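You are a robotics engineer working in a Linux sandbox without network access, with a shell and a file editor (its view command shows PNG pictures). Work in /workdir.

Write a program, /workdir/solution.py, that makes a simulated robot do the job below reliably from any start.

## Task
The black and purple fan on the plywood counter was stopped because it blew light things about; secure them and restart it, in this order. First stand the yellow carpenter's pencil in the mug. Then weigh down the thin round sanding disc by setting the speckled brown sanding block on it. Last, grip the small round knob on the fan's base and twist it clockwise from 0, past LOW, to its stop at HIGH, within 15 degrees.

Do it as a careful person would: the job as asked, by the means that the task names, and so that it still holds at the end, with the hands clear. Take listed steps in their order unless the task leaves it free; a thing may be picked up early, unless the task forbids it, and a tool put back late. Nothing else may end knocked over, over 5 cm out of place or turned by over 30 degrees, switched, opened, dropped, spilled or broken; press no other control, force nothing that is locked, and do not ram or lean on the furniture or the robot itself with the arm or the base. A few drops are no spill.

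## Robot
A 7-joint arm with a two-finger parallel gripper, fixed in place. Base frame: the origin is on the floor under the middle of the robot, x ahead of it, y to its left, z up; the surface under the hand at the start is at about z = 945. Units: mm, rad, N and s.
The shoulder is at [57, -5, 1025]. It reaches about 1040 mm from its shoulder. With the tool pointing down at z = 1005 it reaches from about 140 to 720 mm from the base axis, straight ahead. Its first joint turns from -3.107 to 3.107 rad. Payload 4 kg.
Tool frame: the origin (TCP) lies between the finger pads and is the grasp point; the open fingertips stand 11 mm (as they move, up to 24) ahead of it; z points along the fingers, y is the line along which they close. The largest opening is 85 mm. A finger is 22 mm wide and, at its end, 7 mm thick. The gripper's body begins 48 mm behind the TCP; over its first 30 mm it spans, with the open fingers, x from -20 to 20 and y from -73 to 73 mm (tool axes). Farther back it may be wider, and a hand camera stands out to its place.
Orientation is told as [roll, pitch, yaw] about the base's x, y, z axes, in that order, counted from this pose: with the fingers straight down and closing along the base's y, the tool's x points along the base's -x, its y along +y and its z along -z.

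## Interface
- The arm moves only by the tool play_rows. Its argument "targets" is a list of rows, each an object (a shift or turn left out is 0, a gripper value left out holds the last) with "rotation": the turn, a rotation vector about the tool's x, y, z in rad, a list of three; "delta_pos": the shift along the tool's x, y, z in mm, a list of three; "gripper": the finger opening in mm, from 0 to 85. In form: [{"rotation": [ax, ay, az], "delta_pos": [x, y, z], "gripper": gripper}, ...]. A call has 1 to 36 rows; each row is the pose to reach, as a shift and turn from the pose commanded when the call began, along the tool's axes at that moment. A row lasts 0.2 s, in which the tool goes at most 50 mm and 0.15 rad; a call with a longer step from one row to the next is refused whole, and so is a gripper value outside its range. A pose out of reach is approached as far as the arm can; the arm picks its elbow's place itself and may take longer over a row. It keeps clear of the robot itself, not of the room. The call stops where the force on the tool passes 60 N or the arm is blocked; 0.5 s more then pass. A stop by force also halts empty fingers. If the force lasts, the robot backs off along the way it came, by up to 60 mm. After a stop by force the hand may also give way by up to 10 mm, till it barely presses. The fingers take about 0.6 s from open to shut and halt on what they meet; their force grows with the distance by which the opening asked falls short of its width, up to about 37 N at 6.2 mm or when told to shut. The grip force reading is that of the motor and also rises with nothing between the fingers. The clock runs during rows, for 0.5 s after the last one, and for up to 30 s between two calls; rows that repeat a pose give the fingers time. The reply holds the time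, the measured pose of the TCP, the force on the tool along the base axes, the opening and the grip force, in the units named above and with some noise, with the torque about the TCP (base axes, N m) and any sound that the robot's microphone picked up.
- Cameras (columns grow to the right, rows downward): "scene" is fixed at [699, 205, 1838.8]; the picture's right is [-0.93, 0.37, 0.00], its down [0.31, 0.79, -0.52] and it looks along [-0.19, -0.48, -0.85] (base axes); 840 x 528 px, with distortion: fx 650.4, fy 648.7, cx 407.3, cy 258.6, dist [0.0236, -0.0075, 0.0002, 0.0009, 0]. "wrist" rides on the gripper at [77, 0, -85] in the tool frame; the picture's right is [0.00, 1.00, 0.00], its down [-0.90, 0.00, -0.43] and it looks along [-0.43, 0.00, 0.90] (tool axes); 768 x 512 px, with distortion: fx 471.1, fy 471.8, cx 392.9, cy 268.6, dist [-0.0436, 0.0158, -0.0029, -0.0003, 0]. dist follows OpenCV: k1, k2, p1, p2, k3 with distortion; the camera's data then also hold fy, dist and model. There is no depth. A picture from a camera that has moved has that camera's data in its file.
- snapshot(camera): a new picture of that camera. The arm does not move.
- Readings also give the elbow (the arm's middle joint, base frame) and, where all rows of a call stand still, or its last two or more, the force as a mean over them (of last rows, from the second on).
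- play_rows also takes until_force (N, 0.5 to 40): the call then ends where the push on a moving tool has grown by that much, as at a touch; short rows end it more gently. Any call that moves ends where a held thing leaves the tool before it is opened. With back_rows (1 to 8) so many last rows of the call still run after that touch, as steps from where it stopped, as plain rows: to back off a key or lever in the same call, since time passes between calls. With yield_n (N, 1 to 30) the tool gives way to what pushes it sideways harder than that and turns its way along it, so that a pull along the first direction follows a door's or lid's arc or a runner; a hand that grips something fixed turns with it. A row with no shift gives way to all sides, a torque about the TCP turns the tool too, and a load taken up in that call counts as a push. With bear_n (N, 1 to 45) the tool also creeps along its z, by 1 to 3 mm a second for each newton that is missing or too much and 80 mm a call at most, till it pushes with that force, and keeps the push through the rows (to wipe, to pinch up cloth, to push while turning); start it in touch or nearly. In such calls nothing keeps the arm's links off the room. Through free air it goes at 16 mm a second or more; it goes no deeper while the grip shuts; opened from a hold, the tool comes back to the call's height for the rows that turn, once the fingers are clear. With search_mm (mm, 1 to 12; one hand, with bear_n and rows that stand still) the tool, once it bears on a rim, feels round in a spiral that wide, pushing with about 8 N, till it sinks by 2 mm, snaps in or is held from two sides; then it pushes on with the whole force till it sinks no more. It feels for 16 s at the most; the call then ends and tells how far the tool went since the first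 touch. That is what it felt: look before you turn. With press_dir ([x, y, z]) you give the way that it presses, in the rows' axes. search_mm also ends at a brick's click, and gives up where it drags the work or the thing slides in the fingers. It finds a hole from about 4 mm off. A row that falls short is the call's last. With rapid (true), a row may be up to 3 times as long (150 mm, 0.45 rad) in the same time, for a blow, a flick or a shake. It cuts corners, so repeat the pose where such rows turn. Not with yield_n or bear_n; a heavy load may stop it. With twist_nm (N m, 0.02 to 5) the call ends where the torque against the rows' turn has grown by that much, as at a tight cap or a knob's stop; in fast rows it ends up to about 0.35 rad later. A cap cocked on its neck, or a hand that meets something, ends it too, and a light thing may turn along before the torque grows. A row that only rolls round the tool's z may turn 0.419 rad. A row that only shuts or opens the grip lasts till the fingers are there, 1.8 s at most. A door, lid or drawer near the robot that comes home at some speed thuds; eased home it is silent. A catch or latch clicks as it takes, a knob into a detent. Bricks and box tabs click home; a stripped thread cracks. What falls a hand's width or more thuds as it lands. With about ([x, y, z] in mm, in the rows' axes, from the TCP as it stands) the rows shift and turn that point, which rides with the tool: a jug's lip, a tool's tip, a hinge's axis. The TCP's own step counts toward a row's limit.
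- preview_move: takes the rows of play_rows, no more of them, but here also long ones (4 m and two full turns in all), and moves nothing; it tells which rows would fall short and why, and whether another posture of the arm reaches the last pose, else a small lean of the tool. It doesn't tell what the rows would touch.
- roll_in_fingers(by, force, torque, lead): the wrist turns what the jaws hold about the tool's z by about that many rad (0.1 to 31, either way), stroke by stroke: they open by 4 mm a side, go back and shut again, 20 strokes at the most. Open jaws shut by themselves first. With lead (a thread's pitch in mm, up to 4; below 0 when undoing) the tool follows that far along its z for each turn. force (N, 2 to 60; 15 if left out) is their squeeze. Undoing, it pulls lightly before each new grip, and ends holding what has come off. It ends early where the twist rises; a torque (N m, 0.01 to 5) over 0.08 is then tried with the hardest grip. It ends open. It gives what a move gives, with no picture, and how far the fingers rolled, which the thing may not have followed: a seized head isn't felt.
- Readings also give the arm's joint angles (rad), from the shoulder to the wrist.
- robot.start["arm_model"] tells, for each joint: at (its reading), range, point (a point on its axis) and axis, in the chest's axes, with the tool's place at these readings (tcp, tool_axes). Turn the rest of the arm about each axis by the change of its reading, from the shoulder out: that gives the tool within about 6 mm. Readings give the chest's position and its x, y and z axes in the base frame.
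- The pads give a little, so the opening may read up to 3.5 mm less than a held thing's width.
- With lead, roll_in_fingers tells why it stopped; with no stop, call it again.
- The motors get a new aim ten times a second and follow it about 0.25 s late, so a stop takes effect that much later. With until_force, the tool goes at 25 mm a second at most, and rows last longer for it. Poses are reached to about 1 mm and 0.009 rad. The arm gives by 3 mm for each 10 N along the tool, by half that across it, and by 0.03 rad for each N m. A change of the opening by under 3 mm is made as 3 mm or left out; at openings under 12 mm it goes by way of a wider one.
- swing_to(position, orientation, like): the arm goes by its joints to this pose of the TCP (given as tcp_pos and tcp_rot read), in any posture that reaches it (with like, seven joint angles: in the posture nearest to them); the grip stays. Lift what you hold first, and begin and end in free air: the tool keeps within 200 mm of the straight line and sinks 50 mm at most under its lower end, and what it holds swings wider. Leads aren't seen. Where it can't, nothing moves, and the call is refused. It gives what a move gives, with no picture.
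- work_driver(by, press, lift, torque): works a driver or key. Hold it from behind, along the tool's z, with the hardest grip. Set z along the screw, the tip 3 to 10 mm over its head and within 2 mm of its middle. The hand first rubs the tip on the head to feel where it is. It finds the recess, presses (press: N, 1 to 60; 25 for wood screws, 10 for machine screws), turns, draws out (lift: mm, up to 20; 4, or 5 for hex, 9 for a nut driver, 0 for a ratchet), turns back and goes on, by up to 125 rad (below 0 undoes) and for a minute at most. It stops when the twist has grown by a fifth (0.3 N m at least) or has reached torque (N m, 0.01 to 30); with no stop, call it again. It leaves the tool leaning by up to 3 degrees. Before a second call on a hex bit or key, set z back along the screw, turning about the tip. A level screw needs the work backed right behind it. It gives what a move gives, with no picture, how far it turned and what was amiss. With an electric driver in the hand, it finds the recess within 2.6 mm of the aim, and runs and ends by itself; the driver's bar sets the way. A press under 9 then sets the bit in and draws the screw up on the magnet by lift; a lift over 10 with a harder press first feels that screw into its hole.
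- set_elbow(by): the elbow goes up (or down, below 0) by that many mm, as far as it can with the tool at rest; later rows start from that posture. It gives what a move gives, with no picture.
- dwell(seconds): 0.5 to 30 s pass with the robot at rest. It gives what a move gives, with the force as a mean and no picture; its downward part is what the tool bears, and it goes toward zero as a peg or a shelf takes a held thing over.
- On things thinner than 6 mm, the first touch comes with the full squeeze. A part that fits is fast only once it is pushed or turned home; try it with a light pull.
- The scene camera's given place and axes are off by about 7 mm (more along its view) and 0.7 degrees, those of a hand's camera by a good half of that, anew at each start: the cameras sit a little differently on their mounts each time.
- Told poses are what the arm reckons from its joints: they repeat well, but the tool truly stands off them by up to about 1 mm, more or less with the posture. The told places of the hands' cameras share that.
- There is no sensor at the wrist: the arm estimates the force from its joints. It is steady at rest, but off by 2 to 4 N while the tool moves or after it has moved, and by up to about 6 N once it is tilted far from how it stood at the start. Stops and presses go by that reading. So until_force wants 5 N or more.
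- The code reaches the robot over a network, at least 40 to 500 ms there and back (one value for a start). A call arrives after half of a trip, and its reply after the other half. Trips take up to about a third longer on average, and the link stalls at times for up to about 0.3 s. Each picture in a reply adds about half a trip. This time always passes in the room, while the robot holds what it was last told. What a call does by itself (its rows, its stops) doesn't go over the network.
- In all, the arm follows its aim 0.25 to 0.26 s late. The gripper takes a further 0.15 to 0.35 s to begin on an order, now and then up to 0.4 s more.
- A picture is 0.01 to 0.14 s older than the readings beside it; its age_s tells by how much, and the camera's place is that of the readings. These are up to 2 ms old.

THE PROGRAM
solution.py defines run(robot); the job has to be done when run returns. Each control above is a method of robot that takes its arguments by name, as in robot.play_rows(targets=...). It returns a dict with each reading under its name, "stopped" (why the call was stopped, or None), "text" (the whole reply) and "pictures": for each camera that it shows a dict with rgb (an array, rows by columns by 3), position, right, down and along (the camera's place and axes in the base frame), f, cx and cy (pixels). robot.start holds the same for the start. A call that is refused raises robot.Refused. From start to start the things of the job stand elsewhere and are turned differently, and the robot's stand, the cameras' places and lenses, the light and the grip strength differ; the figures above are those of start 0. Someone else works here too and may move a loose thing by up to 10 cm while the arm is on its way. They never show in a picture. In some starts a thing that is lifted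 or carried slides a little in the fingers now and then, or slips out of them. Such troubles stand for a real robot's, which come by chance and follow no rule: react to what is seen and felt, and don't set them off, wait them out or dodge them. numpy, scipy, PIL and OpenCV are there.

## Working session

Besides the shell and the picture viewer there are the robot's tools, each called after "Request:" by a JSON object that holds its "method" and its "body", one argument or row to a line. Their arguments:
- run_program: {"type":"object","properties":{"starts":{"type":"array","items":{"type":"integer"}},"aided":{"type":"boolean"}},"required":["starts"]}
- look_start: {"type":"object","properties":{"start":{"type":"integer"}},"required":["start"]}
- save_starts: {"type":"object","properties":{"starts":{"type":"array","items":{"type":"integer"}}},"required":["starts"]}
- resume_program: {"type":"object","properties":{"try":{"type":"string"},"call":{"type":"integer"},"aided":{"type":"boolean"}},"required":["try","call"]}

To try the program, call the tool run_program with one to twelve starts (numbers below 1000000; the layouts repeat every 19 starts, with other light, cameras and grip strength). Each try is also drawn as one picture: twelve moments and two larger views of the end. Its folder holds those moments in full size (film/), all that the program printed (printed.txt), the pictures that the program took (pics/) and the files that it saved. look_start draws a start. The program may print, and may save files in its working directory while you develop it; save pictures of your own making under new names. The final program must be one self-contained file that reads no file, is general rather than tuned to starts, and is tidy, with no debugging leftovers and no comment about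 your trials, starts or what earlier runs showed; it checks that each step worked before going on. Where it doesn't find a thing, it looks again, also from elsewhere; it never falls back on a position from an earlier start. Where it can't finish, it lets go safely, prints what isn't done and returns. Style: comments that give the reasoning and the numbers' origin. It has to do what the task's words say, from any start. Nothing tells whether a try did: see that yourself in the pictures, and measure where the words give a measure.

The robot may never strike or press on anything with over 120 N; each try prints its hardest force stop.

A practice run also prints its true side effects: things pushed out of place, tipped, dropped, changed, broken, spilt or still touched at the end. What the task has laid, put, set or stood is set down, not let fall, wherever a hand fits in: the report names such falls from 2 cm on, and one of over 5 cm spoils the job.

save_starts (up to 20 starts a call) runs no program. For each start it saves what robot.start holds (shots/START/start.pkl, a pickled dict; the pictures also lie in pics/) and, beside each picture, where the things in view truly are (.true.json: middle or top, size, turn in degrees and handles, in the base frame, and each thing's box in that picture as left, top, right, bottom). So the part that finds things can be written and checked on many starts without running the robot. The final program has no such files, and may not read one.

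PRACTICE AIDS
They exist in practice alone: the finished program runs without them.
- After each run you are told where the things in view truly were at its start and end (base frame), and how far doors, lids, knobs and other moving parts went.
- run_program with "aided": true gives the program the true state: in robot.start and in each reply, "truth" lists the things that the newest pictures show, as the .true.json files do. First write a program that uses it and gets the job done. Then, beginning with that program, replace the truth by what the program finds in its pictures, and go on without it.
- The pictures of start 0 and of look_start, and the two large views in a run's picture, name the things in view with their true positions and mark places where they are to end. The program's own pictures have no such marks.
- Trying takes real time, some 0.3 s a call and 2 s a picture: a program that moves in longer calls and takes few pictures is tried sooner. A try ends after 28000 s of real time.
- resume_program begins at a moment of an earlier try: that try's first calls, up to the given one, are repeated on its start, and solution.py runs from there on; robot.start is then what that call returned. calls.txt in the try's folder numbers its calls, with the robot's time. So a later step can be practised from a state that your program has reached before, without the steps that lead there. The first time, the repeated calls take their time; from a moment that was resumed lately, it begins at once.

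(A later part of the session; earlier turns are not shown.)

View /workdir/dev/m2.png

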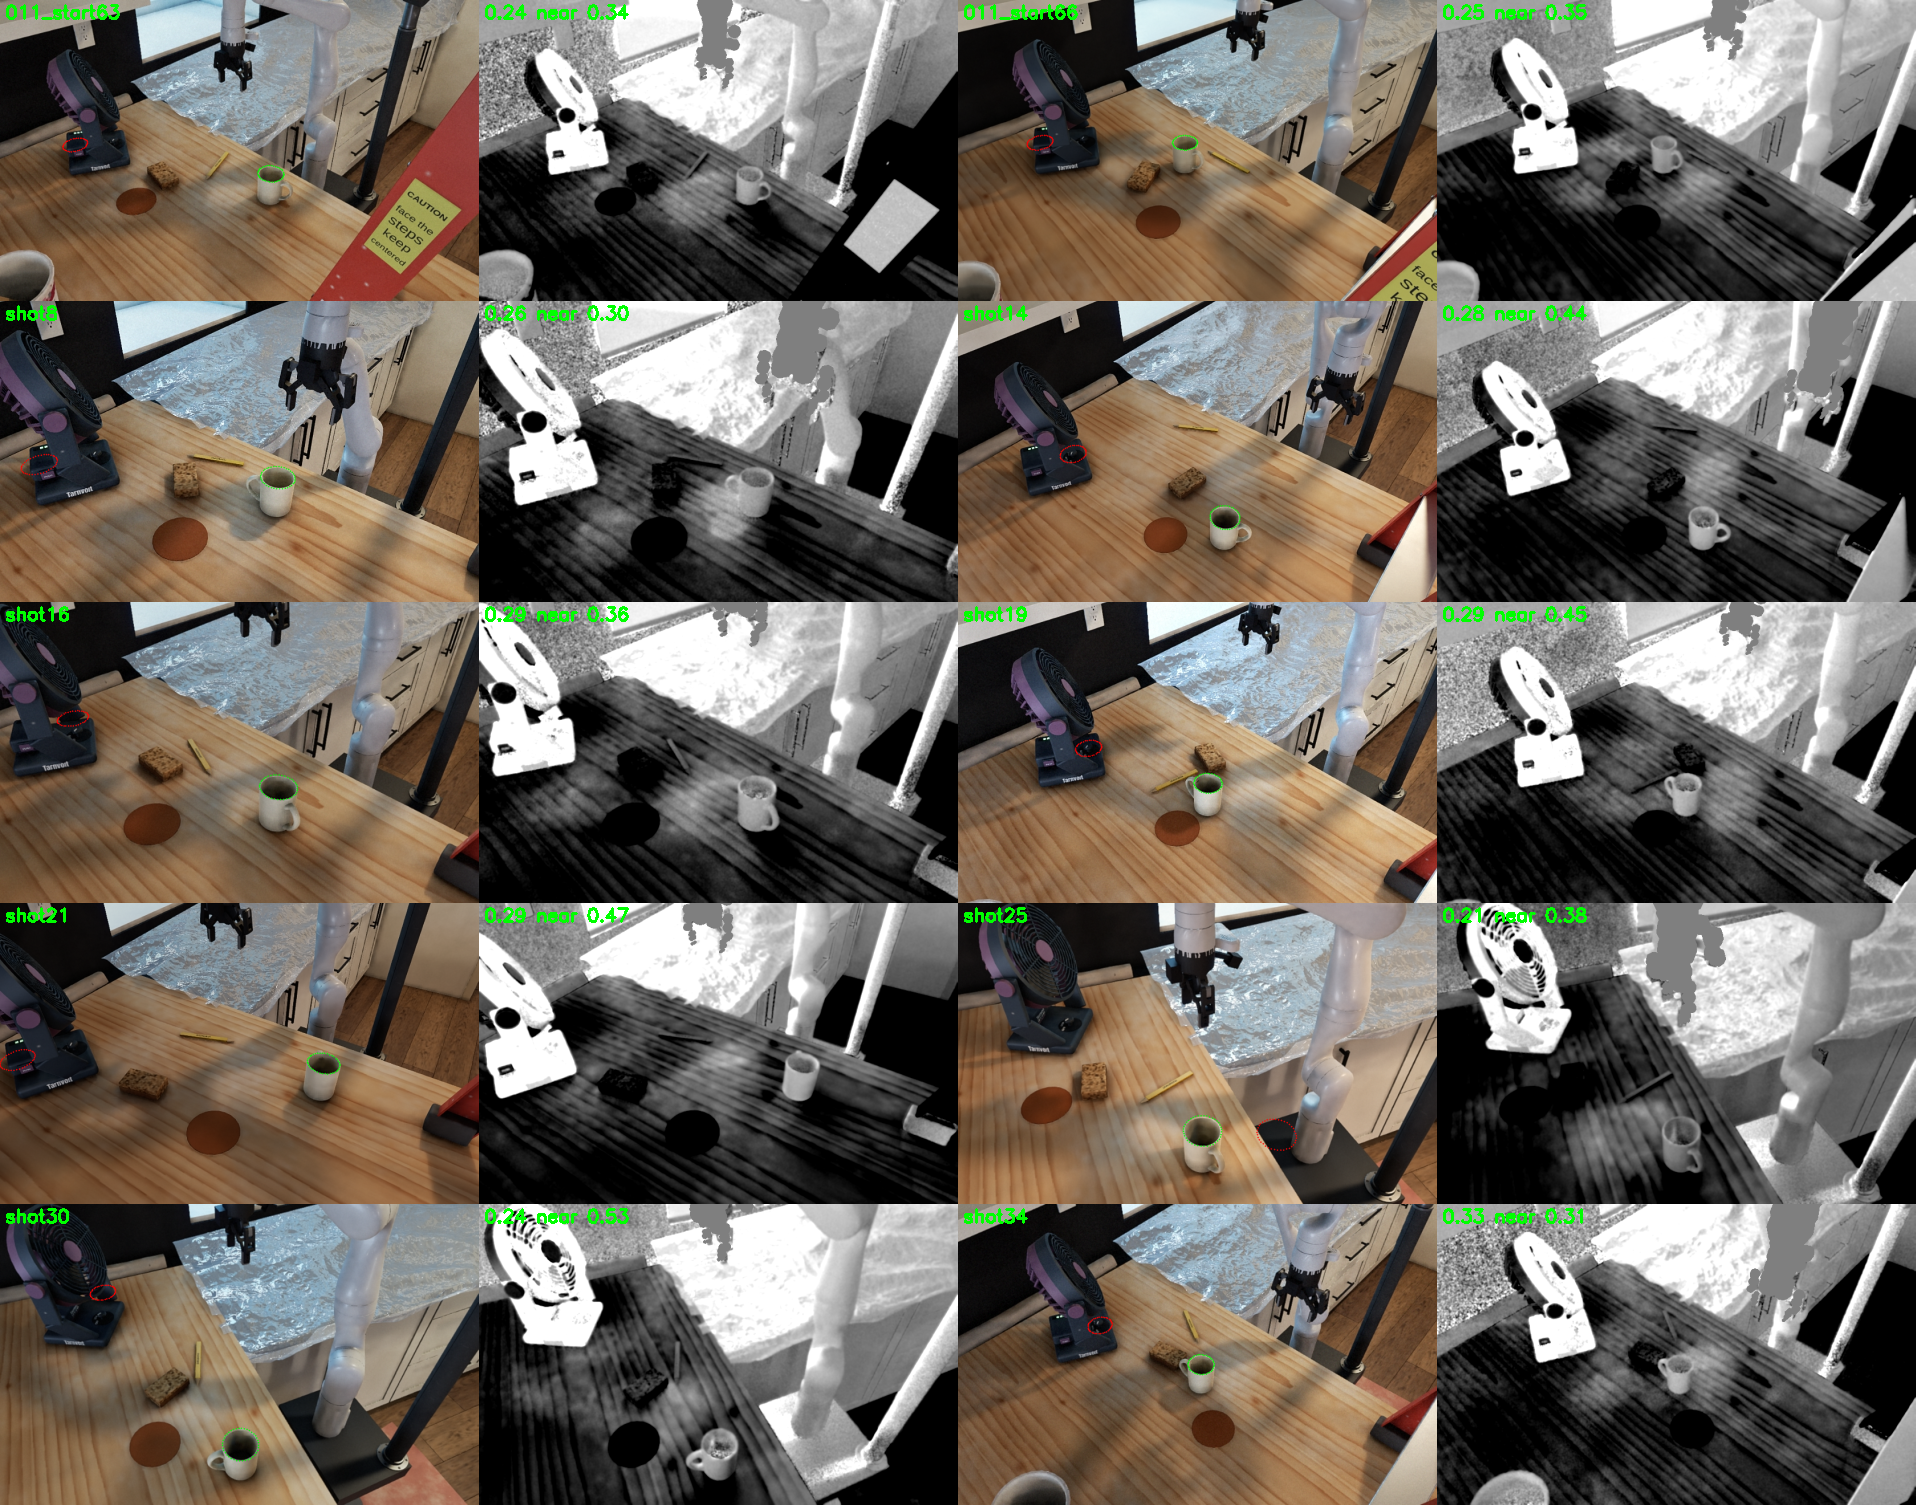

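View /workdir/dev/m1.png

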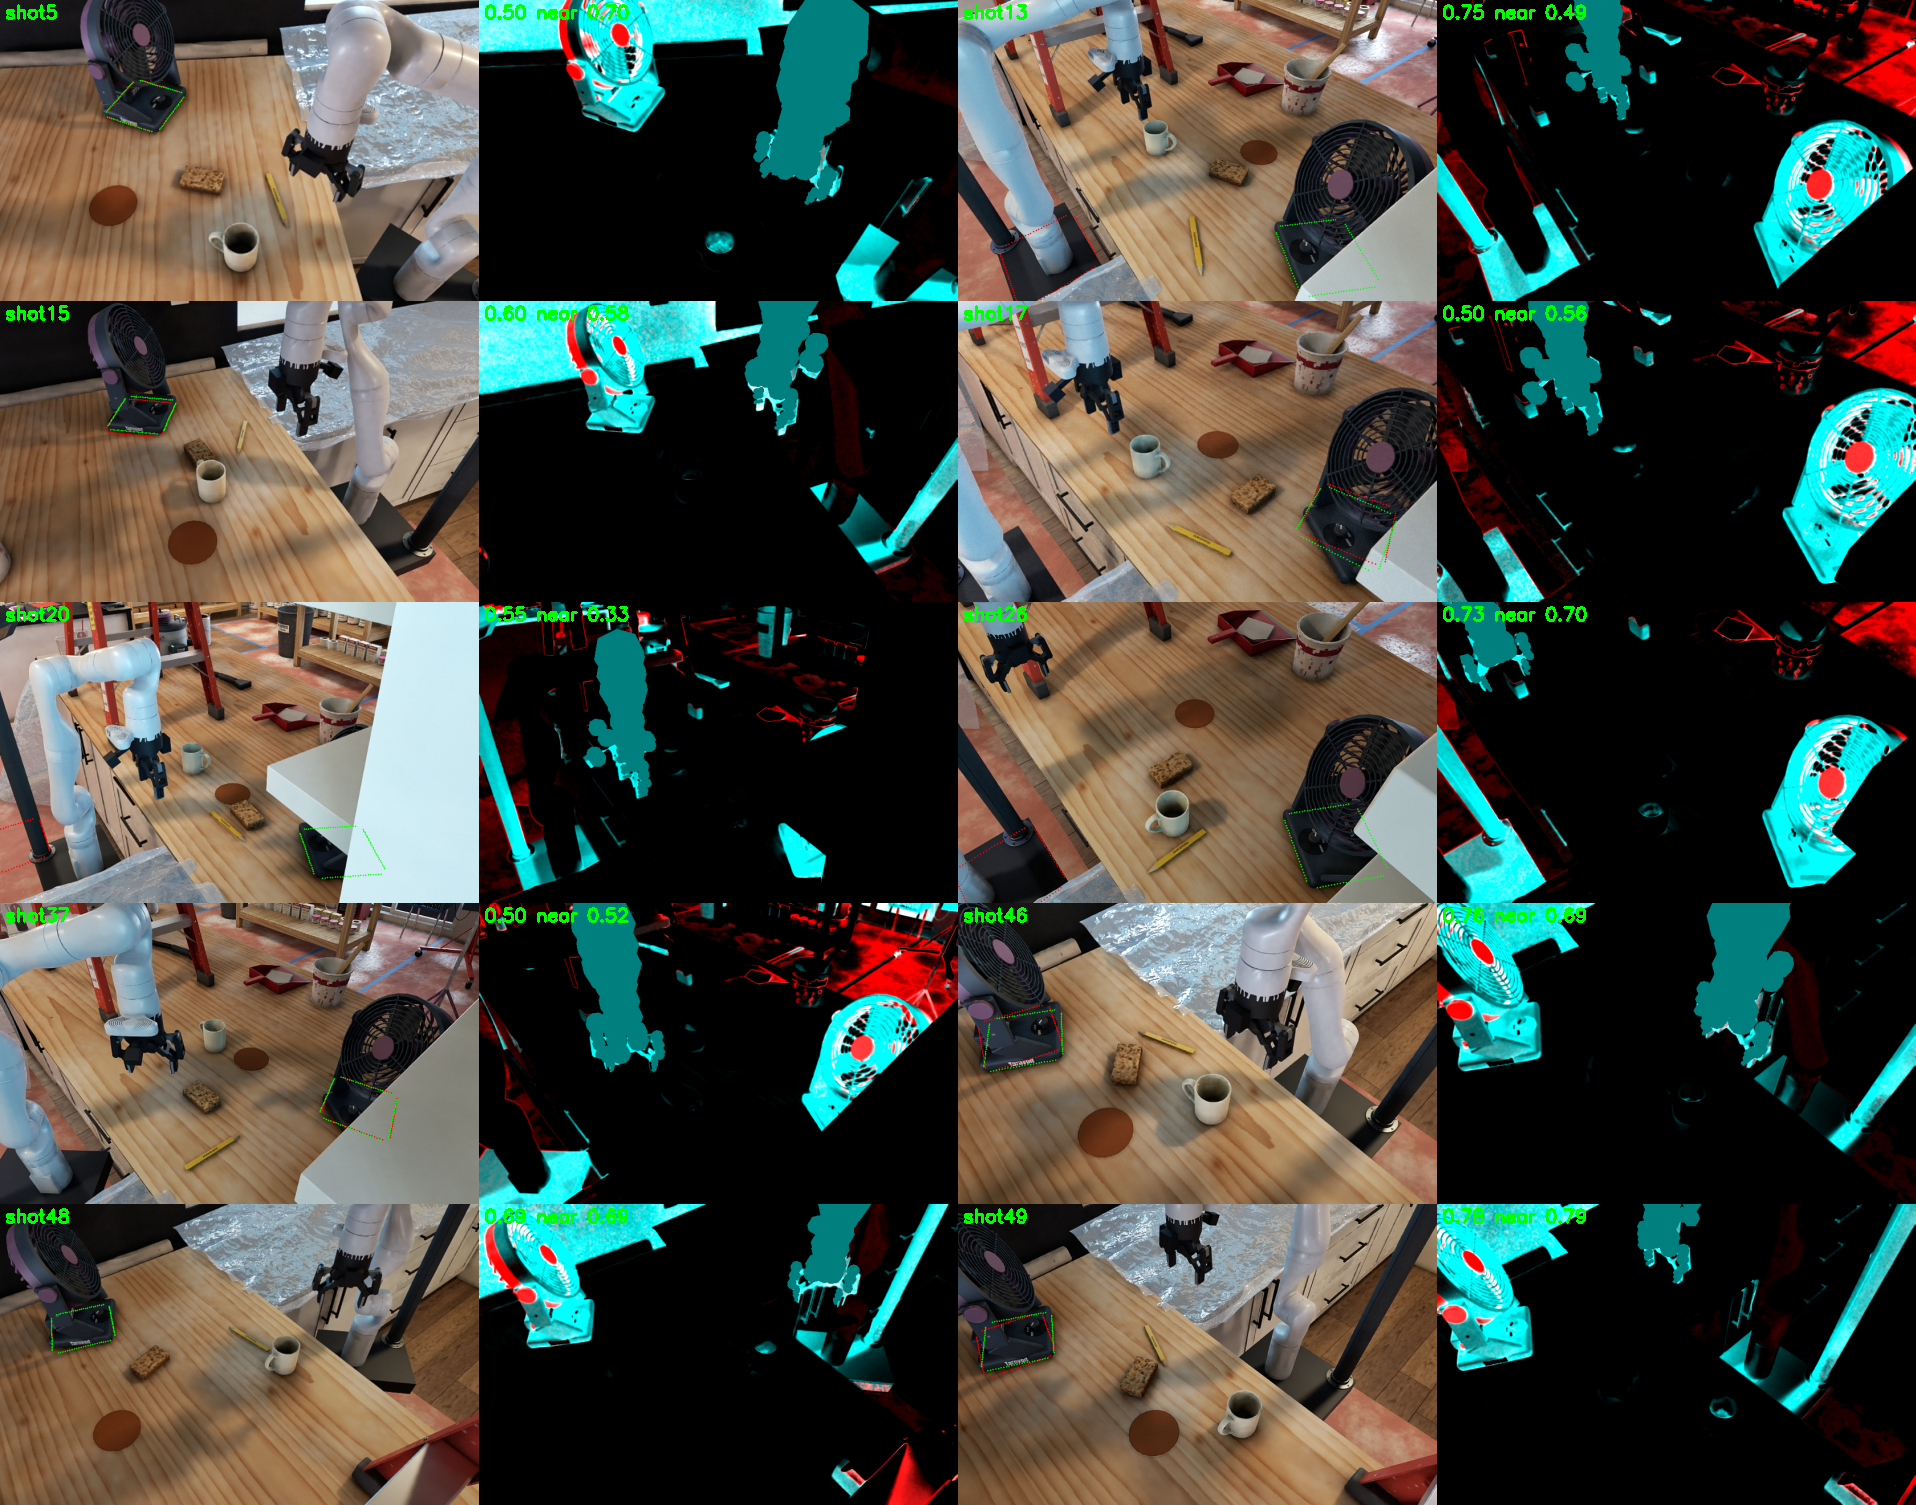

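```bash
cd /workdir && wc -l src/*.py && cat src/a_base.py && cat src/b_vision.py
```

```text
   97 src/a_base.py
  204 src/b_vision.py
  191 src/c_arm.py
  114 src/d_plan.py
  266 src/e_job.py
  872 total
"""Stand the pencil in the mug, set the sanding block on the disc, turn the fan to HIGH.

The scene camera tells roughly where things are. The wrist camera measures each
one again just before the hand acts on it, and checks the result afterwards.
Units are mm, rad, N and s; places are in the base frame unless said otherwise.
"""
import functools
import heapq
import itertools
from collections import namedtuple

import cv2
import numpy as np
from scipy.optimize import least_squares
from scipy.spatial import ConvexHull
from scipy.spatial.transform import Rotation

deg = np.radians
UP = np.array([0.0, 0.0, 1.0])

COUNTER = 945.0                                 # height of the counter, as given

# Sizes of the things, measured on them.
PENCIL = np.array([150.0, 15.0, 7.0])           # the yellow part
PENCIL_POINT = 22.0                             # bare wood and lead beyond it
BLOCK = np.array([110.0, 62.0, 30.0])
DISC_RADIUS, DISC_THICKNESS = 62.5, 2.0
MUG_RADIUS, MUG_BORE, MUG_HEIGHT, MUG_FLOOR = 39.0, 35.0, 95.0, 8.0
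MUG_HANDLE = 77.0                               # from the mug's axis to the handle's back

# The fan, in its own axes: from the counter under the knob, x to its back, y to the left.
DIAL_RADIUS, DIAL_HEIGHT = 35.0, 35.0           # the black plate round the knob
KNOB_WAIST, KNOB_TOP = 54.0, 57.0
FAN_BASE, FAN_MIDDLE = np.array([196.0, 194.0, 30.0]), 62.0
FAN_HUB = np.array([20.0, 0.0, 275.0])
KNOB_TRAVEL = deg(120)                          # from 0 to the stop at HIGH
FAN_PIVOT = np.array([58.0, 0.0, 256.0])        # the head tilts about this point
FAN_RADIUS = 141.0

# Where a thing is: the middle of its footprint, and the heading of its length,
# of the mug's handle or of the fan's back. The fan's head also has a tilt.
Spot = namedtuple("Spot", "at yaw tilt", defaults=(0.0, 0.0))
Pose = namedtuple("Pose", "p R")                # TCP, and the tool's axes as columns


class Unfinished(Exception):
    """The job can't go on; the message says why."""


# ---------------------------------------------------------------- geometry

def heading(angle):
    angle = np.asarray(angle, float)
    return np.stack([np.cos(angle), np.sin(angle), np.zeros_like(angle)], -1)


def bearing(v):
    return np.arctan2(v[1], v[0])


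def wrap(angle, period=2 * np.pi):
    return (angle + period / 2) % period - period / 2


def turn(vector):
    return Rotation.from_rotvec(vector).as_matrix()


def turn_between(a, b):
    """Rotation vector that takes the axes a to the axes b, told in the axes a."""
    return Rotation.from_matrix(a.T @ b).as_rotvec()


def place(points, spot):
    """Points given in a thing's own axes, in the base frame."""
    return np.asarray(points, float) @ turn(spot.yaw * UP).T + spot.at


def tool_axes(azimuth, lean):
    """Fingers that close level and lean from straight down toward the azimuth.

    The camera is on the azimuth's side: on top of the hand if the lean is
    positive, under it if it is negative.
    """
    x = np.cos(lean) * heading(azimuth) + np.sin(lean) * UP
    z = np.sin(lean) * heading(azimuth) - np.cos(lean) * UP
    return np.column_stack([x, np.cross(z, x), z])


def backed(pose, by):
    return Pose(pose.p - by * pose.R[:, 2], pose.R)


def raised(pose, by):
    return Pose(pose.p + by * UP, pose.R)


# ---------------------------------------------------------------- pictures

CAMERA_PLACE = np.array([77.0, 0.0, -85.0])     # the wrist camera in the tool frame, as given
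CAMERA_PITCH = np.arctan2(0.43, 0.90)           # its view leans toward the fingers


def ramp(x, zero, one):
    return np.clip((x - zero) / (one - zero), 0, 1)


class Picture:
    """A camera picture, as layers that tell how much each pixel looks like each thing."""

    def __init__(self, data, shift=0.0, hidden=()):
        """shift corrects the camera's place; hidden lists balls that block its view."""
        self.place = np.array(data["position"]) + shift
        self.axes = np.array([data["right"], data["down"], data["along"]])
        self.focal = np.array([data["f"], data.get("fy", data["f"])])
        self.centre = np.array([data["cx"], data["cy"]])
        self.lens = data.get("dist", np.zeros(5))

        blocked = np.zeros(data["rgb"].shape[:2], np.uint8)
        for *middle, radius in hidden:
            rim = self.pixels(middle + radius * SPHERE)
            if np.isfinite(rim).all():
                cv2.fillConvexPoly(blocked, cv2.convexHull(rim.astype(np.int32)), 1)

        # Logarithms, less those of the plywood, don't depend on exposure or colour cast.
        # Grain and shadows change "light" and "warm", but leave "green" alone.
        r, g, b = np.log(cv2.GaussianBlur(data["rgb"].astype(np.float32), (0, 0), 1) + 6).transpose(2, 0, 1)
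        tone = np.array([g, r - b, 2 * g - r - b])
        wood = (r - b > 0.25) & (g > 3.6) & (tone[2] > -0.05) & (blocked == 0)
        tone -= np.median(tone[:, wood] if wood.any() else tone.reshape(3, -1), axis=1)[:, None, None]
        tone[:, blocked > 0] = np.nan
        light, warm, green = tone
        self.layers = {
            "light": light,
            "pencil": ramp(green, 0.1, 0.65) * ramp(warm, -0.2, 0.1),
            "block": ramp(green, -0.02, 0.16) * ramp(green, 0.45, 0.3) * ramp(warm, -0.15, 0.05),
            "disc": ramp(warm, 0.2, 0.7) * ramp(green, -0.6, -0.35) * ramp(green, 0.35, 0.2),
            "mug": ramp(green - warm, -0.1, 0.7),
            "fan": ramp(light, -0.3, -1.2) * ramp(warm, 0.0, -0.5),
            "purple": ramp(green, -0.1, -0.35) * ramp(warm, 0.1, -0.15),
        }

    def pixels(self, points):
        """Where points appear; NaN for those behind the camera or far outside its view."""
        own = (points - self.place) @ self.axes.T
        x, y = np.moveaxis(own[..., :2] / np.maximum(own[..., 2:], 1e-3), -1, 0)
        r2 = np.where(x * x + y * y < 2.5, x * x + y * y, np.nan)
        k1, k2, p1, p2, k3 = self.lens
        gain = 1 + r2 * (k1 + r2 * (k2 + r2 * k3)) + 2 * (p1 * y + p2 * x)
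        return np.stack([x * gain + p2 * r2, y * gain + p1 * r2], -1) * self.focal + self.centre

    def read(self, layer, points):
        """A layer's values at a table of points; NaN where the camera doesn't see them."""
        where = np.nan_to_num(self.pixels(points), nan=-9).astype(np.float32)
        return cv2.remap(self.layers[layer], where, None, cv2.INTER_LINEAR, borderValue=np.nan)


SPHERE = np.array([v / np.linalg.norm(v) for v in itertools.product((-1, 0, 1), repeat=3) if any(v)])


def mean_seen(values, share=0.5):
    """Mean of each row over what is seen, which shrinks where that is less than the share."""
    return np.nansum(values, -1) / np.maximum(np.isfinite(values).sum(-1), share * values.shape[-1])


def ring(radius, count=40):
    """Points round a circle, and their outward normals."""
    normals = heading(np.arange(count) * 2 * np.pi / count)
    return radius * normals, normals


def frame(length, width, corner, spacing):
    """Points along the sides of a rectangle, short of its corners, and their outward normals."""
    points, normals = [], []
    for side, (out, along) in enumerate(2 * [(length / 2, width / 2), (width / 2, length / 2)]):
        normal, tangent = heading([side * np.pi / 2, (side + 1) * np.pi / 2])
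        for offset in np.linspace(corner - along, along - corner, max(3, int(2 * along / spacing))):
            points.append(out * normal + offset * tangent)
            normals.append(normal)
    return np.array(points), np.array(normals)


def climb(fit, guess, step, reaches):
    """Improve a guess on ever finer grids round it; step scales a grid to its reach."""
    grid = np.array(list(itertools.product(*[(-2, -1, 0, 1, 2) if size else (0,) for size in step])))
    for reach in reaches:
        guesses = guess + grid * step * reach
        scores = fit(guesses, reach)
        guess = guesses[scores >= scores.max() - 0.01 * abs(scores.max())].mean(axis=0)
    return guess


def spread(points, guesses, origin=COUNTER):
    """Points in a thing's own axes, for each guess (x, y, yaw) of where it is."""
    x, y, yaw = guesses.T[..., None]
    u, v, w = np.moveaxis(points, -1, 0)
    return np.stack(np.broadcast_arrays(x + u * np.cos(yaw) - v * np.sin(yaw),
                                        y + u * np.sin(yaw) + v * np.cos(yaw), w + origin), -1)


def outline_step(picture, layer, outline, height, guesses, reach):
    """How much the layer falls across the outline of an upright thing, at each of its points."""
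    points, normals = spread(outline[0], guesses), spread(outline[1], guesses * [0, 0, 1], 0)
    # The outline runs along the foot of a side that faces the camera, else along its top.
    points[..., 2] += height * (((picture.place - points) * normals).sum(-1) < 0)
    return picture.read(layer, points - reach * normals) - picture.read(layer, points + reach * normals)


def fill(picture, layer, points, guesses):
    return mean_seen(picture.read(layer, spread(points, guesses)))


# Each of these tells how well a thing fits a picture at each guess, from 0 to about 1.
# It compares the picture at reach mm inside and outside the thing's outline.

def fit_pencil(picture, guesses, reach):
    outline = frame(*PENCIL[:2], 2, 5)
    return mean_seen(outline_step(picture, "pencil", outline, PENCIL[2], guesses, reach))


def fit_block(picture, guesses, reach):
    top = frame(*BLOCK[:2] * 0.55, 0, 8)[0] + BLOCK[2] * UP
    step = outline_step(picture, "block", frame(*BLOCK[:2], 4, 4), BLOCK[2], guesses, reach)
    return mean_seen(step) * fill(picture, "block", top, guesses)


def fit_disc(picture, guesses, reach):
    return mean_seen(outline_step(picture, "disc", ring(DISC_RADIUS), DISC_THICKNESS, guesses, reach))


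def fit_mug(picture, guesses, reach):
    rim, outward = ring(MUG_BORE + 1.5)
    rim, inside = (picture.read("light", spread(rim + MUG_HEIGHT * UP - inward * outward, guesses))
                   for inward in (0, 2 + 2 * reach))
    step = outline_step(picture, "mug", ring(MUG_RADIUS), MUG_HEIGHT, guesses, reach)
    return np.sqrt(np.maximum(mean_seen(step), 0) * np.maximum(mean_seen(np.tanh(2 * (rim - inside))), 0))


def fit_fan(picture, guesses, reach):
    points, normals = frame(*FAN_BASE[:2], 18, 8)
    step = outline_step(picture, "fan", (points + [FAN_MIDDLE, 0, 0], normals), FAN_BASE[2], guesses, reach)
    hub = ring(14, 6)[0] @ turn([0, FAN_TILT - np.pi / 2, 0]).T + FAN_HUB
    return mean_seen(step) * (1 + fill(picture, "purple", hub, guesses))


FAN_TILT = deg(27)
# For each thing: its fit, the turn after which it looks the same, a point of its own
# colour, its least fit when it is really there, and the widest useful reach.
Look = namedtuple("Look", "fit period core height least reach count")
LOOKS = {"pencil": Look(fit_pencil, np.pi, 4, PENCIL[2], 0.3, 5.0, 200),
         "block": Look(fit_block, np.pi, 20, BLOCK[2], 0.1, 7.0, 300),
         "disc": Look(fit_disc, 0, 48, DISC_THICKNESS, 0.3, 7.0, 3000),
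         "mug": Look(fit_mug, 0, 36, MUG_HEIGHT, 0.2, 4.0, 30000),
         "fan": Look(fit_fan, 2 * np.pi, 25, DIAL_HEIGHT, 0.2, 10.0, 1500)}


def find(name, picture, middle, radius, yaw=None):
    """The best fit of the named thing within the radius of the middle, with its score."""
    look = LOOKS[name]
    fit = functools.partial(look.fit, picture)
    steps = np.arange(-radius, radius + 1, 1.3 * look.reach)
    places = np.stack(np.meshgrid(steps, steps, [0.0]), -1).reshape(-1, 3)
    places = places[np.linalg.norm(places, axis=1) <= radius] + [*middle[:2], 0]
    # Only places where the thing's colour shows are worth the whole search.
    colour = np.concatenate([fill(picture, name, ring(look.core, 8)[0] + look.height * UP, part)
                             for part in np.array_split(places, len(places) // 30000 + 1)])
    places = places[np.argsort(-colour)[:look.count]]
    yaws = np.arange(0, look.period, deg(7.5)) if look.period else [0.0]
    guesses = [places + [0, 0, angle] for angle in yaws if yaw is None or abs(wrap(angle - yaw)) < 0.4]
    scores = np.concatenate([fit(part, look.reach) for part in guesses])
    guess = np.vstack(guesses)[scores.argmax()]
    # The finest reach spans 1.5 pixels.
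    finest = 1.5 * np.linalg.norm(picture.place - [*guess[:2], COUNTER]) / picture.focal[0]
    guess = climb(fit, guess, [0.5, 0.5, 0.01 * bool(look.period)], np.geomspace(look.reach, finest, 5))
    return Spot(np.array([*guess[:2], COUNTER]), guess[2]), fit(guess[None], look.reach * 0.7)[0]


def camera_error(data, pose, opening):
    """How far the wrist camera is off its told place, in the tool frame.

    The light side of each finger's pad shows at a known place in the tool frame.
    """
    picture, tip = Picture(data), fingertip(opening)
    points, normals = frame(STRIP[0], STRIP[1], 1.0, 2.0)
    points, normals = points[:, ::-1] + [11, opening / 2 + STRIP[2], tip + STRIP[3]], normals[:, ::-1]
    # Toward the tip the strip stands against the background, which may be of any shade.
    backed_by_finger = (points[:, 2] < tip - 12) | (normals[:, 1] < -0.5)
    points, normals = (np.vstack([part[backed_by_finger], part[backed_by_finger] * [1, -1, 1]])
                       for part in (points, normals))
    length = np.abs(normals[:, 2]) > 0.5

    def score(errors, reach):
        inner, outer = (picture.read("light", pose.p + (points + side * reach * normals - errors[:, None]) @ pose.R.T)
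                        for side in (-1, 1))
        step = np.tanh(inner - outer)
        return mean_seen(step[:, ~length], 0.8) + 0.3 * mean_seen(step[:, length], 1)

    errors = np.array(list(itertools.product(np.arange(-18, 19, 1.6), repeat=3)))
    error = climb(score, errors[score(errors, 1.2).argmax()], np.full(3, 0.8), (1.2, 0.9, 0.7, 0.5))
    return error, score(error[None], 0.7)[0]
STRIP = [37.5, 5.45, 4.85, -18.75]
```

```bash
cd /workdir && cat src/c_arm.py && cat src/d_plan.py
```

```text
# ---------------------------------------------------------------- clearance

def fingertip(opening):
    """How far the fingertips stand ahead of the TCP.

    They swing on 57 mm links: 24 mm when nearly shut, 11 mm when fully open.
    """
    return 24.0 - 0.93 * (57.0 - np.sqrt(57.0 ** 2 - (opening / 2 - 5.0) ** 2))


def hand_balls(opening):
    """Balls (x, y, z, radius in the tool frame) that fill the hand's measured outline."""
    tip, pad = fingertip(opening), opening / 2
    side = [(x, pad + 3.5, tip - 4, 4) for x in (-7, 0, 7)]
    side += [(x, pad + 7, tip - back, 7) for x in (-5, 5) for back in (18, 30)]
    side += [(x, pad + 21, tip - 46, 10) for x in (-5, 5)]            # finger joint
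    side += [(0, 55 + pad / 6, z, 13) for z in (tip - 70, tip - 92)]  # knuckle
    side += [(0, 22, z, 22) for z in (-70, -92)]                      # palm
    side += [(-42, 6, z, 17) for z in (-94, -108)]                    # box opposite the camera
    side += [(79, 10, -100, 18), (58, 28, -153, 20)]                  # camera, sensor bar
    side = np.array(side, float)
    stem = [(0, 0, -z, 39) for z in (130, 165, 200)] + [(0, 0, -z, 52) for z in (240, 275, 310)]
    return np.vstack([side, side * [1, -1, 1, 1], stem])


def outside(excess):
    """Distance from a solid, given by how much a point exceeds each of its half sizes."""
    return np.linalg.norm(np.maximum(excess, 0), axis=1) + np.minimum(excess.max(axis=1), 0)


def box_gap(points, middle, half):
    return outside(np.abs(points - middle) - half)


def drum_gap(points, middle, axis, radius, half):
    along = (points - middle) @ axis
    across = np.linalg.norm(points - middle - along[:, None] * axis, axis=1)
    return outside(np.c_[across - radius, np.abs(along) - half])


def gap_to(name, spot, points):
    """Distance of each point from the named thing."""
    own = (points - spot.at) @ turn(spot.yaw * UP)
    if name == "block":
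        return box_gap(own, BLOCK * UP / 2, BLOCK / 2)
    if name == "mug":
        return np.minimum(drum_gap(own, MUG_HEIGHT / 2 * UP, UP, MUG_RADIUS, MUG_HEIGHT / 2),
                          box_gap(own, [MUG_HANDLE - 20, 0, 55], [20, 8, 33]))
    if name == "pencil":                        # the part over the mug's rim; it leans along x
        return box_gap(own, [42, 0, 125], [22, 14, 30])
    own[:, 1] = np.abs(own[:, 1])               # the fan is symmetrical
    return np.min([drum_gap(own, FAN_PIVOT + 8 * fan_axis(spot.tilt), fan_axis(spot.tilt), FAN_RADIUS, 48),
                   box_gap(own, [60, 0, 17], [102, 100, 18]),         # base
                   box_gap(own, [22, 107, 62], [42, 15, 30]),         # yoke, which spreads upward
                   box_gap(own, [40, 130, 120], [38, 20, 32]),
                   box_gap(own, [55, 150, 215], [32, 18, 68])], axis=0)


def fan_axis(tilt):
    """From the front of the fan's head to its back, in the fan's axes."""
    return np.array([np.cos(tilt), 0.0, -np.sin(tilt)])


# ---------------------------------------------------------------- the arm

class Arm:
    """Moves the hand, and works out which postures reach a pose."""

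    LEVEL = np.diag([-1.0, 1.0, -1.0])          # the tool's axes at roll = pitch = yaw = 0

    def __init__(self, robot):
        self.robot = robot
        self.reading = robot.start
        self.aim = self.pose                    # rows count from the commanded pose
        model, chest = robot.start["arm_model"], np.array(robot.start["chest position"])
        self.zero = np.array(model["at"])
        self.points = np.array(model["point"]) + chest
        self.axes = np.array(model["axis"])
        self.tool = Pose(model["tcp"] + chest, np.array(model["tool_axes"]).T)
        self.shoulder = np.append(self.points[0, :2], self.points[1, 2])
        self.upper, self.fore, self.hand = np.linalg.norm(
            np.diff([*self.points[1::2], self.tool.p], axis=0), axis=1)
        self.limit = np.array(model["range"])[:, 1]
        self.home = (self.shoulder + self.aim.p) / 2

    @property
    def pose(self):
        R = Rotation.from_euler("xyz", self.reading["tcp_rot"]).as_matrix() @ self.LEVEL
        return Pose(np.array(self.reading["tcp_pos"], float), R)

    @property
    def joints(self):
        return np.array(self.reading["joint angles"], float)

    @property
    def opening(self):
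        return self.reading["grip_width"]

    def skeleton(self, postures):
        """For each posture: the TCP, the tool's axes and a point on each joint."""
        postures = np.atleast_2d(postures)
        R, shift, points = np.tile(np.eye(3), (len(postures), 1, 1)), 0.0, []
        for axis, point, angles in zip(self.axes, self.points, (postures - self.zero).T):
            points.append(R @ point + shift)
            R = R @ turn(angles[:, None] * axis)
            shift = points[-1] - R @ point
        return R @ self.tool.p + shift, R @ self.tool.R, np.stack(points, 1)

    def postures(self, pose):
        """The two elbow-up postures at this pose (wrist bent either way), or None."""
        wrist = pose.p - self.hand * pose.R[:, 2] - self.shoulder
        cosine = (wrist @ wrist - self.upper ** 2 - self.fore ** 2) / (2 * self.upper * self.fore)
        if not np.cos(self.limit[3] - 0.08) < cosine < np.cos(0.3):
            return None
        elbow, swivel = np.arccos(cosine), bearing(wrist)
        lift = (np.arctan2(np.hypot(*wrist[:2]), wrist[2])
                - np.arctan2(self.fore * np.sin(elbow), self.upper + self.fore * cosine))
        # With all joints at zero the tool points up, turned by half a turn.
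        M = (turn(swivel * UP) @ turn([0, lift + elbow, 0])).T @ pose.R @ np.diag([-1.0, -1.0, 1.0])
        first, last = -np.arctan2(M[1, 2], M[0, 2]), -np.arctan2(M[2, 1], -M[2, 0])
        bend = np.arccos(np.clip(M[2, 2], -1, 1))
        return np.array([[swivel, lift, 0, elbow, first, bend, last],
                         [swivel, lift, 0, elbow, wrap(first + np.pi), -bend, wrap(last + np.pi)]])

    def track(self, poses):
        """Postures in which to run through these poses, with their strain; or None."""
        both = [self.postures(pose) for pose in poses]
        if any(pair is None for pair in both):
            return None
        best = None
        for joints in np.unwrap(both, axis=0).transpose(1, 0, 2):
            # A post stands behind the robot on its left; the elbow may not lean far that way.
            swivel, lift = joints[0, :2]
            if (np.abs(joints) > self.limit - 0.1).any() or (lift < 0 and self.upper * np.sin(lift) * np.sin(swivel) > 80):
                continue
            # Strain: twisted wrist joints, a straight wrist, a stretched elbow.
            strain = ((np.abs(joints[:, [4, 6]]).max(axis=0) / 2.5) ** 4).sum()
            strain += max(0, 1 - np.abs(joints[:, 5]).min() / 0.35)
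            strain += max(0, 1.5 - joints[:, 3].min() / 0.4)
            if best is None or strain < best[1]:
                best = joints, strain
        return best

    def _take(self, reading, aim):
        self.reading = reading
        reached = not reading["stopped"] and np.linalg.norm(self.pose.p - aim.p) < 8
        self.aim = aim if reached else self.pose
        return reached

    def follow(self, poses, opening=None, **guards):
        """Run through the poses, a row each; tells whether the last one was reached."""
        for first in range(0, len(poses), 36):
            part, rows = poses[first:first + 36], []
            for pose in part:
                rows.append({"rotation": turn_between(self.aim.R, pose.R).tolist(),
                             "delta_pos": ((pose.p - self.aim.p) @ self.aim.R).tolist()})
                if opening is not None:
                    rows[-1]["gripper"] = float(opening)
            if not self._take(self.robot.play_rows(targets=rows, **guards), part[-1]):
                return False
        return True

    def move(self, pose, step=25.0, **options):
        """Go straight to the pose, by at most step mm and 0.1 rad a row."""
        (p, R), twist = self.aim, turn_between(self.aim.R, pose.R)
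        rows = int(max(np.linalg.norm(pose.p - p) / step, np.linalg.norm(twist) / 0.1)) + 1
        return self.follow([Pose(p + t * (pose.p - p), R @ turn(t * twist))
                            for t in np.arange(1, rows + 1) / rows], **options)

    def ease(self, by):
        """Rise out of a touch. In free air the reading is the commanded pose again."""
        self.move(raised(self.aim, by), step=5)
        self.aim = self.pose

    def grip(self, opening):
        """Set the fingers and wait for them; gives the opening that they reach."""
        self.follow([self.aim] * 4, opening)
        return self.opening

    def swing(self, joints, pose=None):
        """Go to this posture by the joints; tells whether it got there."""
        pose = pose or Pose(*(part[0] for part in self.skeleton(joints)[:2]))
        angles = Rotation.from_matrix(pose.R @ self.LEVEL).as_euler("xyz")
        try:
            reading = self.robot.swing_to(position=pose.p.tolist(), orientation=angles.tolist(),
                                          like=joints.tolist())
        except self.robot.Refused:
            return False
        return self._take(reading, pose)


# ---------------------------------------------------------------- planning

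# One way to do a step: the poses that the hand runs through (it swings to the
# first), the finger opening on the way, how much it is disliked, and its settings.
Way = namedtuple("Way", "poses opening cost how", defaults=(None,))


class Planner:
    """Chooses among ways to do a step, and takes the hand there without touching anything."""

    def __init__(self, arm, spots):
        self.arm = arm
        self.spots = spots                      # where each thing was last seen
        self.load = np.zeros((0, 4))            # balls that fill what the hand holds
        self.pencil_lean = None                 # heading of the pencil, once it is in the mug

    def radial(self, point):
        return bearing(point - self.arm.shoulder)

    def obstacles(self):
        """What stands up from the counter; a lying pencil and the disc pass under the hand."""
        things = {name: self.spots[name] for name in ("fan", "mug", "block") if name in self.spots}
        if self.pencil_lean is not None and "mug" in things:
            things["pencil"] = Spot(things["mug"].at, self.pencil_lean)
        return things

    def free_room(self):
        """Sides of the area known to be clear: 250 mm round the robot and the job's things."""
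        middles = [self.arm.shoulder, self.arm.home, *(spot.at for spot in self.spots.values())]
        ring = 250 * heading(deg(np.arange(0, 360, 30)))
        return ConvexHull(np.vstack([middle + ring for middle in middles])[:, :2]).equations

    def gaps(self, postures, opening=None):
        """Least clearance of the hand and the forearm from each obstacle.

        The hand is taken as it is now, with its load; or empty, at the given opening.
        """
        p, R, points = self.arm.skeleton(postures)
        balls = hand_balls(opening) if opening else np.vstack([hand_balls(self.arm.opening), self.load])
        hand = p[:, None] + balls[:, :3] @ R.transpose(0, 2, 1)
        forearm = np.linspace(points[:, 3], points[:, 5], 6, axis=1)
        middles = np.concatenate([hand, forearm], axis=1).reshape(-1, 3)
        radii = np.tile(np.append(balls[:, 3], np.full(6, 52.0)), len(p))
        gaps = {name: gap_to(name, spot, middles) for name, spot in self.obstacles().items()}
        gaps["counter"] = middles[:, 2] - COUNTER
        sides = self.free_room()
        gaps["room"] = -(middles[:, :2] @ sides[:, :2].T + sides[:, 2]).max(axis=1)
        return {name: (gap - radii).min() for name, gap in gaps.items()}

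    def rank(self, ways, ignore=(), least=4.0):
        """The ways that the arm can take, best first, as (cost, way, first posture)."""
        middle = np.mean([self.arm.home, *(spot.at for spot in self.spots.values())], axis=0)
        ranked = []
        for way in ways:
            track = self.arm.track(way.poses)
            if track is None:
                continue
            joints, strain = track
            gap = min(gap for name, gap in self.gaps(joints, way.opening).items()
                      if name not in (*ignore, "counter"))
            if gap >= least:
                stray = np.linalg.norm((backed(way.poses[-1], self.arm.hand).p - middle)[:2])
                cost = (way.cost + strain + 5 * max(0, 1 - gap / 30) ** 2 + max(0, stray - 300) / 150
                        + 0.08 * np.abs(joints[0] - self.arm.joints).max())
                ranked.append((cost, way, joints[0]))
        return sorted(ranked, key=lambda entry: entry[0])

    def is_free(self, start, end, wanted):
        """Whether the straight swing between two postures keeps the wanted clearances."""
        postures = np.linspace(start, end, int(np.abs(end - start).max() / 0.05) + 2)
        path = self.arm.skeleton(postures)[0]
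        along = path[-1] - path[0]
        share = np.clip((path - path[0]) @ along / (along @ along + 1), 0, 1)
        aside = np.linalg.norm(path - path[0] - share[:, None] * along, axis=1)
        # Stay inside the bounds of swing_to, so that it has no cause for a detour of its own.
        if aside.max() > 170 or path[:, 2].min() < path[[0, -1], 2].min() - 35:
            return False
        return all(gap >= wanted[name] for name, gap in self.gaps(postures).items())

    def route(self, goal):
        """The shortest chain of free swings to a posture, over raised postures in between."""
        start, rng = self.arm.joints, np.random.default_rng(0)
        ends = [self.gaps(joints) for joints in (start, goal)]
        wanted = {name: min(45, ends[0][name] - 3, ends[1][name] - 3) for name in ends[0]}
        vias = start + rng.uniform(-0.1, 1.1, (120, 7)) * (goal - start) + rng.normal(0, 0.15, (120, 7))
        vias[:, 1:4] = rng.uniform([-0.1, 0, 0.8], [0.6, 0, 2.3], (120, 3))
        lifts = np.outer([0.12, 0.25], np.eye(7)[1])                # the shoulder alone lifts the hand
        vias = np.vstack([vias, start - lifts, goal - lifts])
        vias = vias[(np.abs(vias) < self.arm.limit - 0.1).all(axis=1) & (self.arm.skeleton(vias)[0][:, 2] < 1380)]
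        nodes = [start, goal, *(via for via in vias if self.is_free(via, via, wanted))]
        length = np.abs(np.array(nodes)[:, None] - nodes).max(axis=2) + 0.3
        queue, reached = [(0.0, 0.0, [0])], set()
        while queue:
            _, so_far, chain = heapq.heappop(queue)
            last = chain[-1]
            if last in reached or (last and not self.is_free(nodes[chain[-2]], nodes[last], wanted)):
                continue
            if last == 1:
                return [nodes[index] for index in chain[1:]]
            reached.add(last)
            for index in set(range(len(nodes))) - reached:
                further = so_far + length[last, index]
                heapq.heappush(queue, (further + length[index, 1] * (index != 1), further, chain + [index]))
        return None

    def take(self, ways, **limits):
        """Go to the beginning of the best way that can be reached, and give that way."""
        for _, way, joints in self.rank(ways, **limits)[:8]:
            route = self.route(joints)
            if route and all(self.arm.swing(via) for via in route[:-1]) and self.arm.swing(joints, way.poses[0]):
                return way
        return None
```

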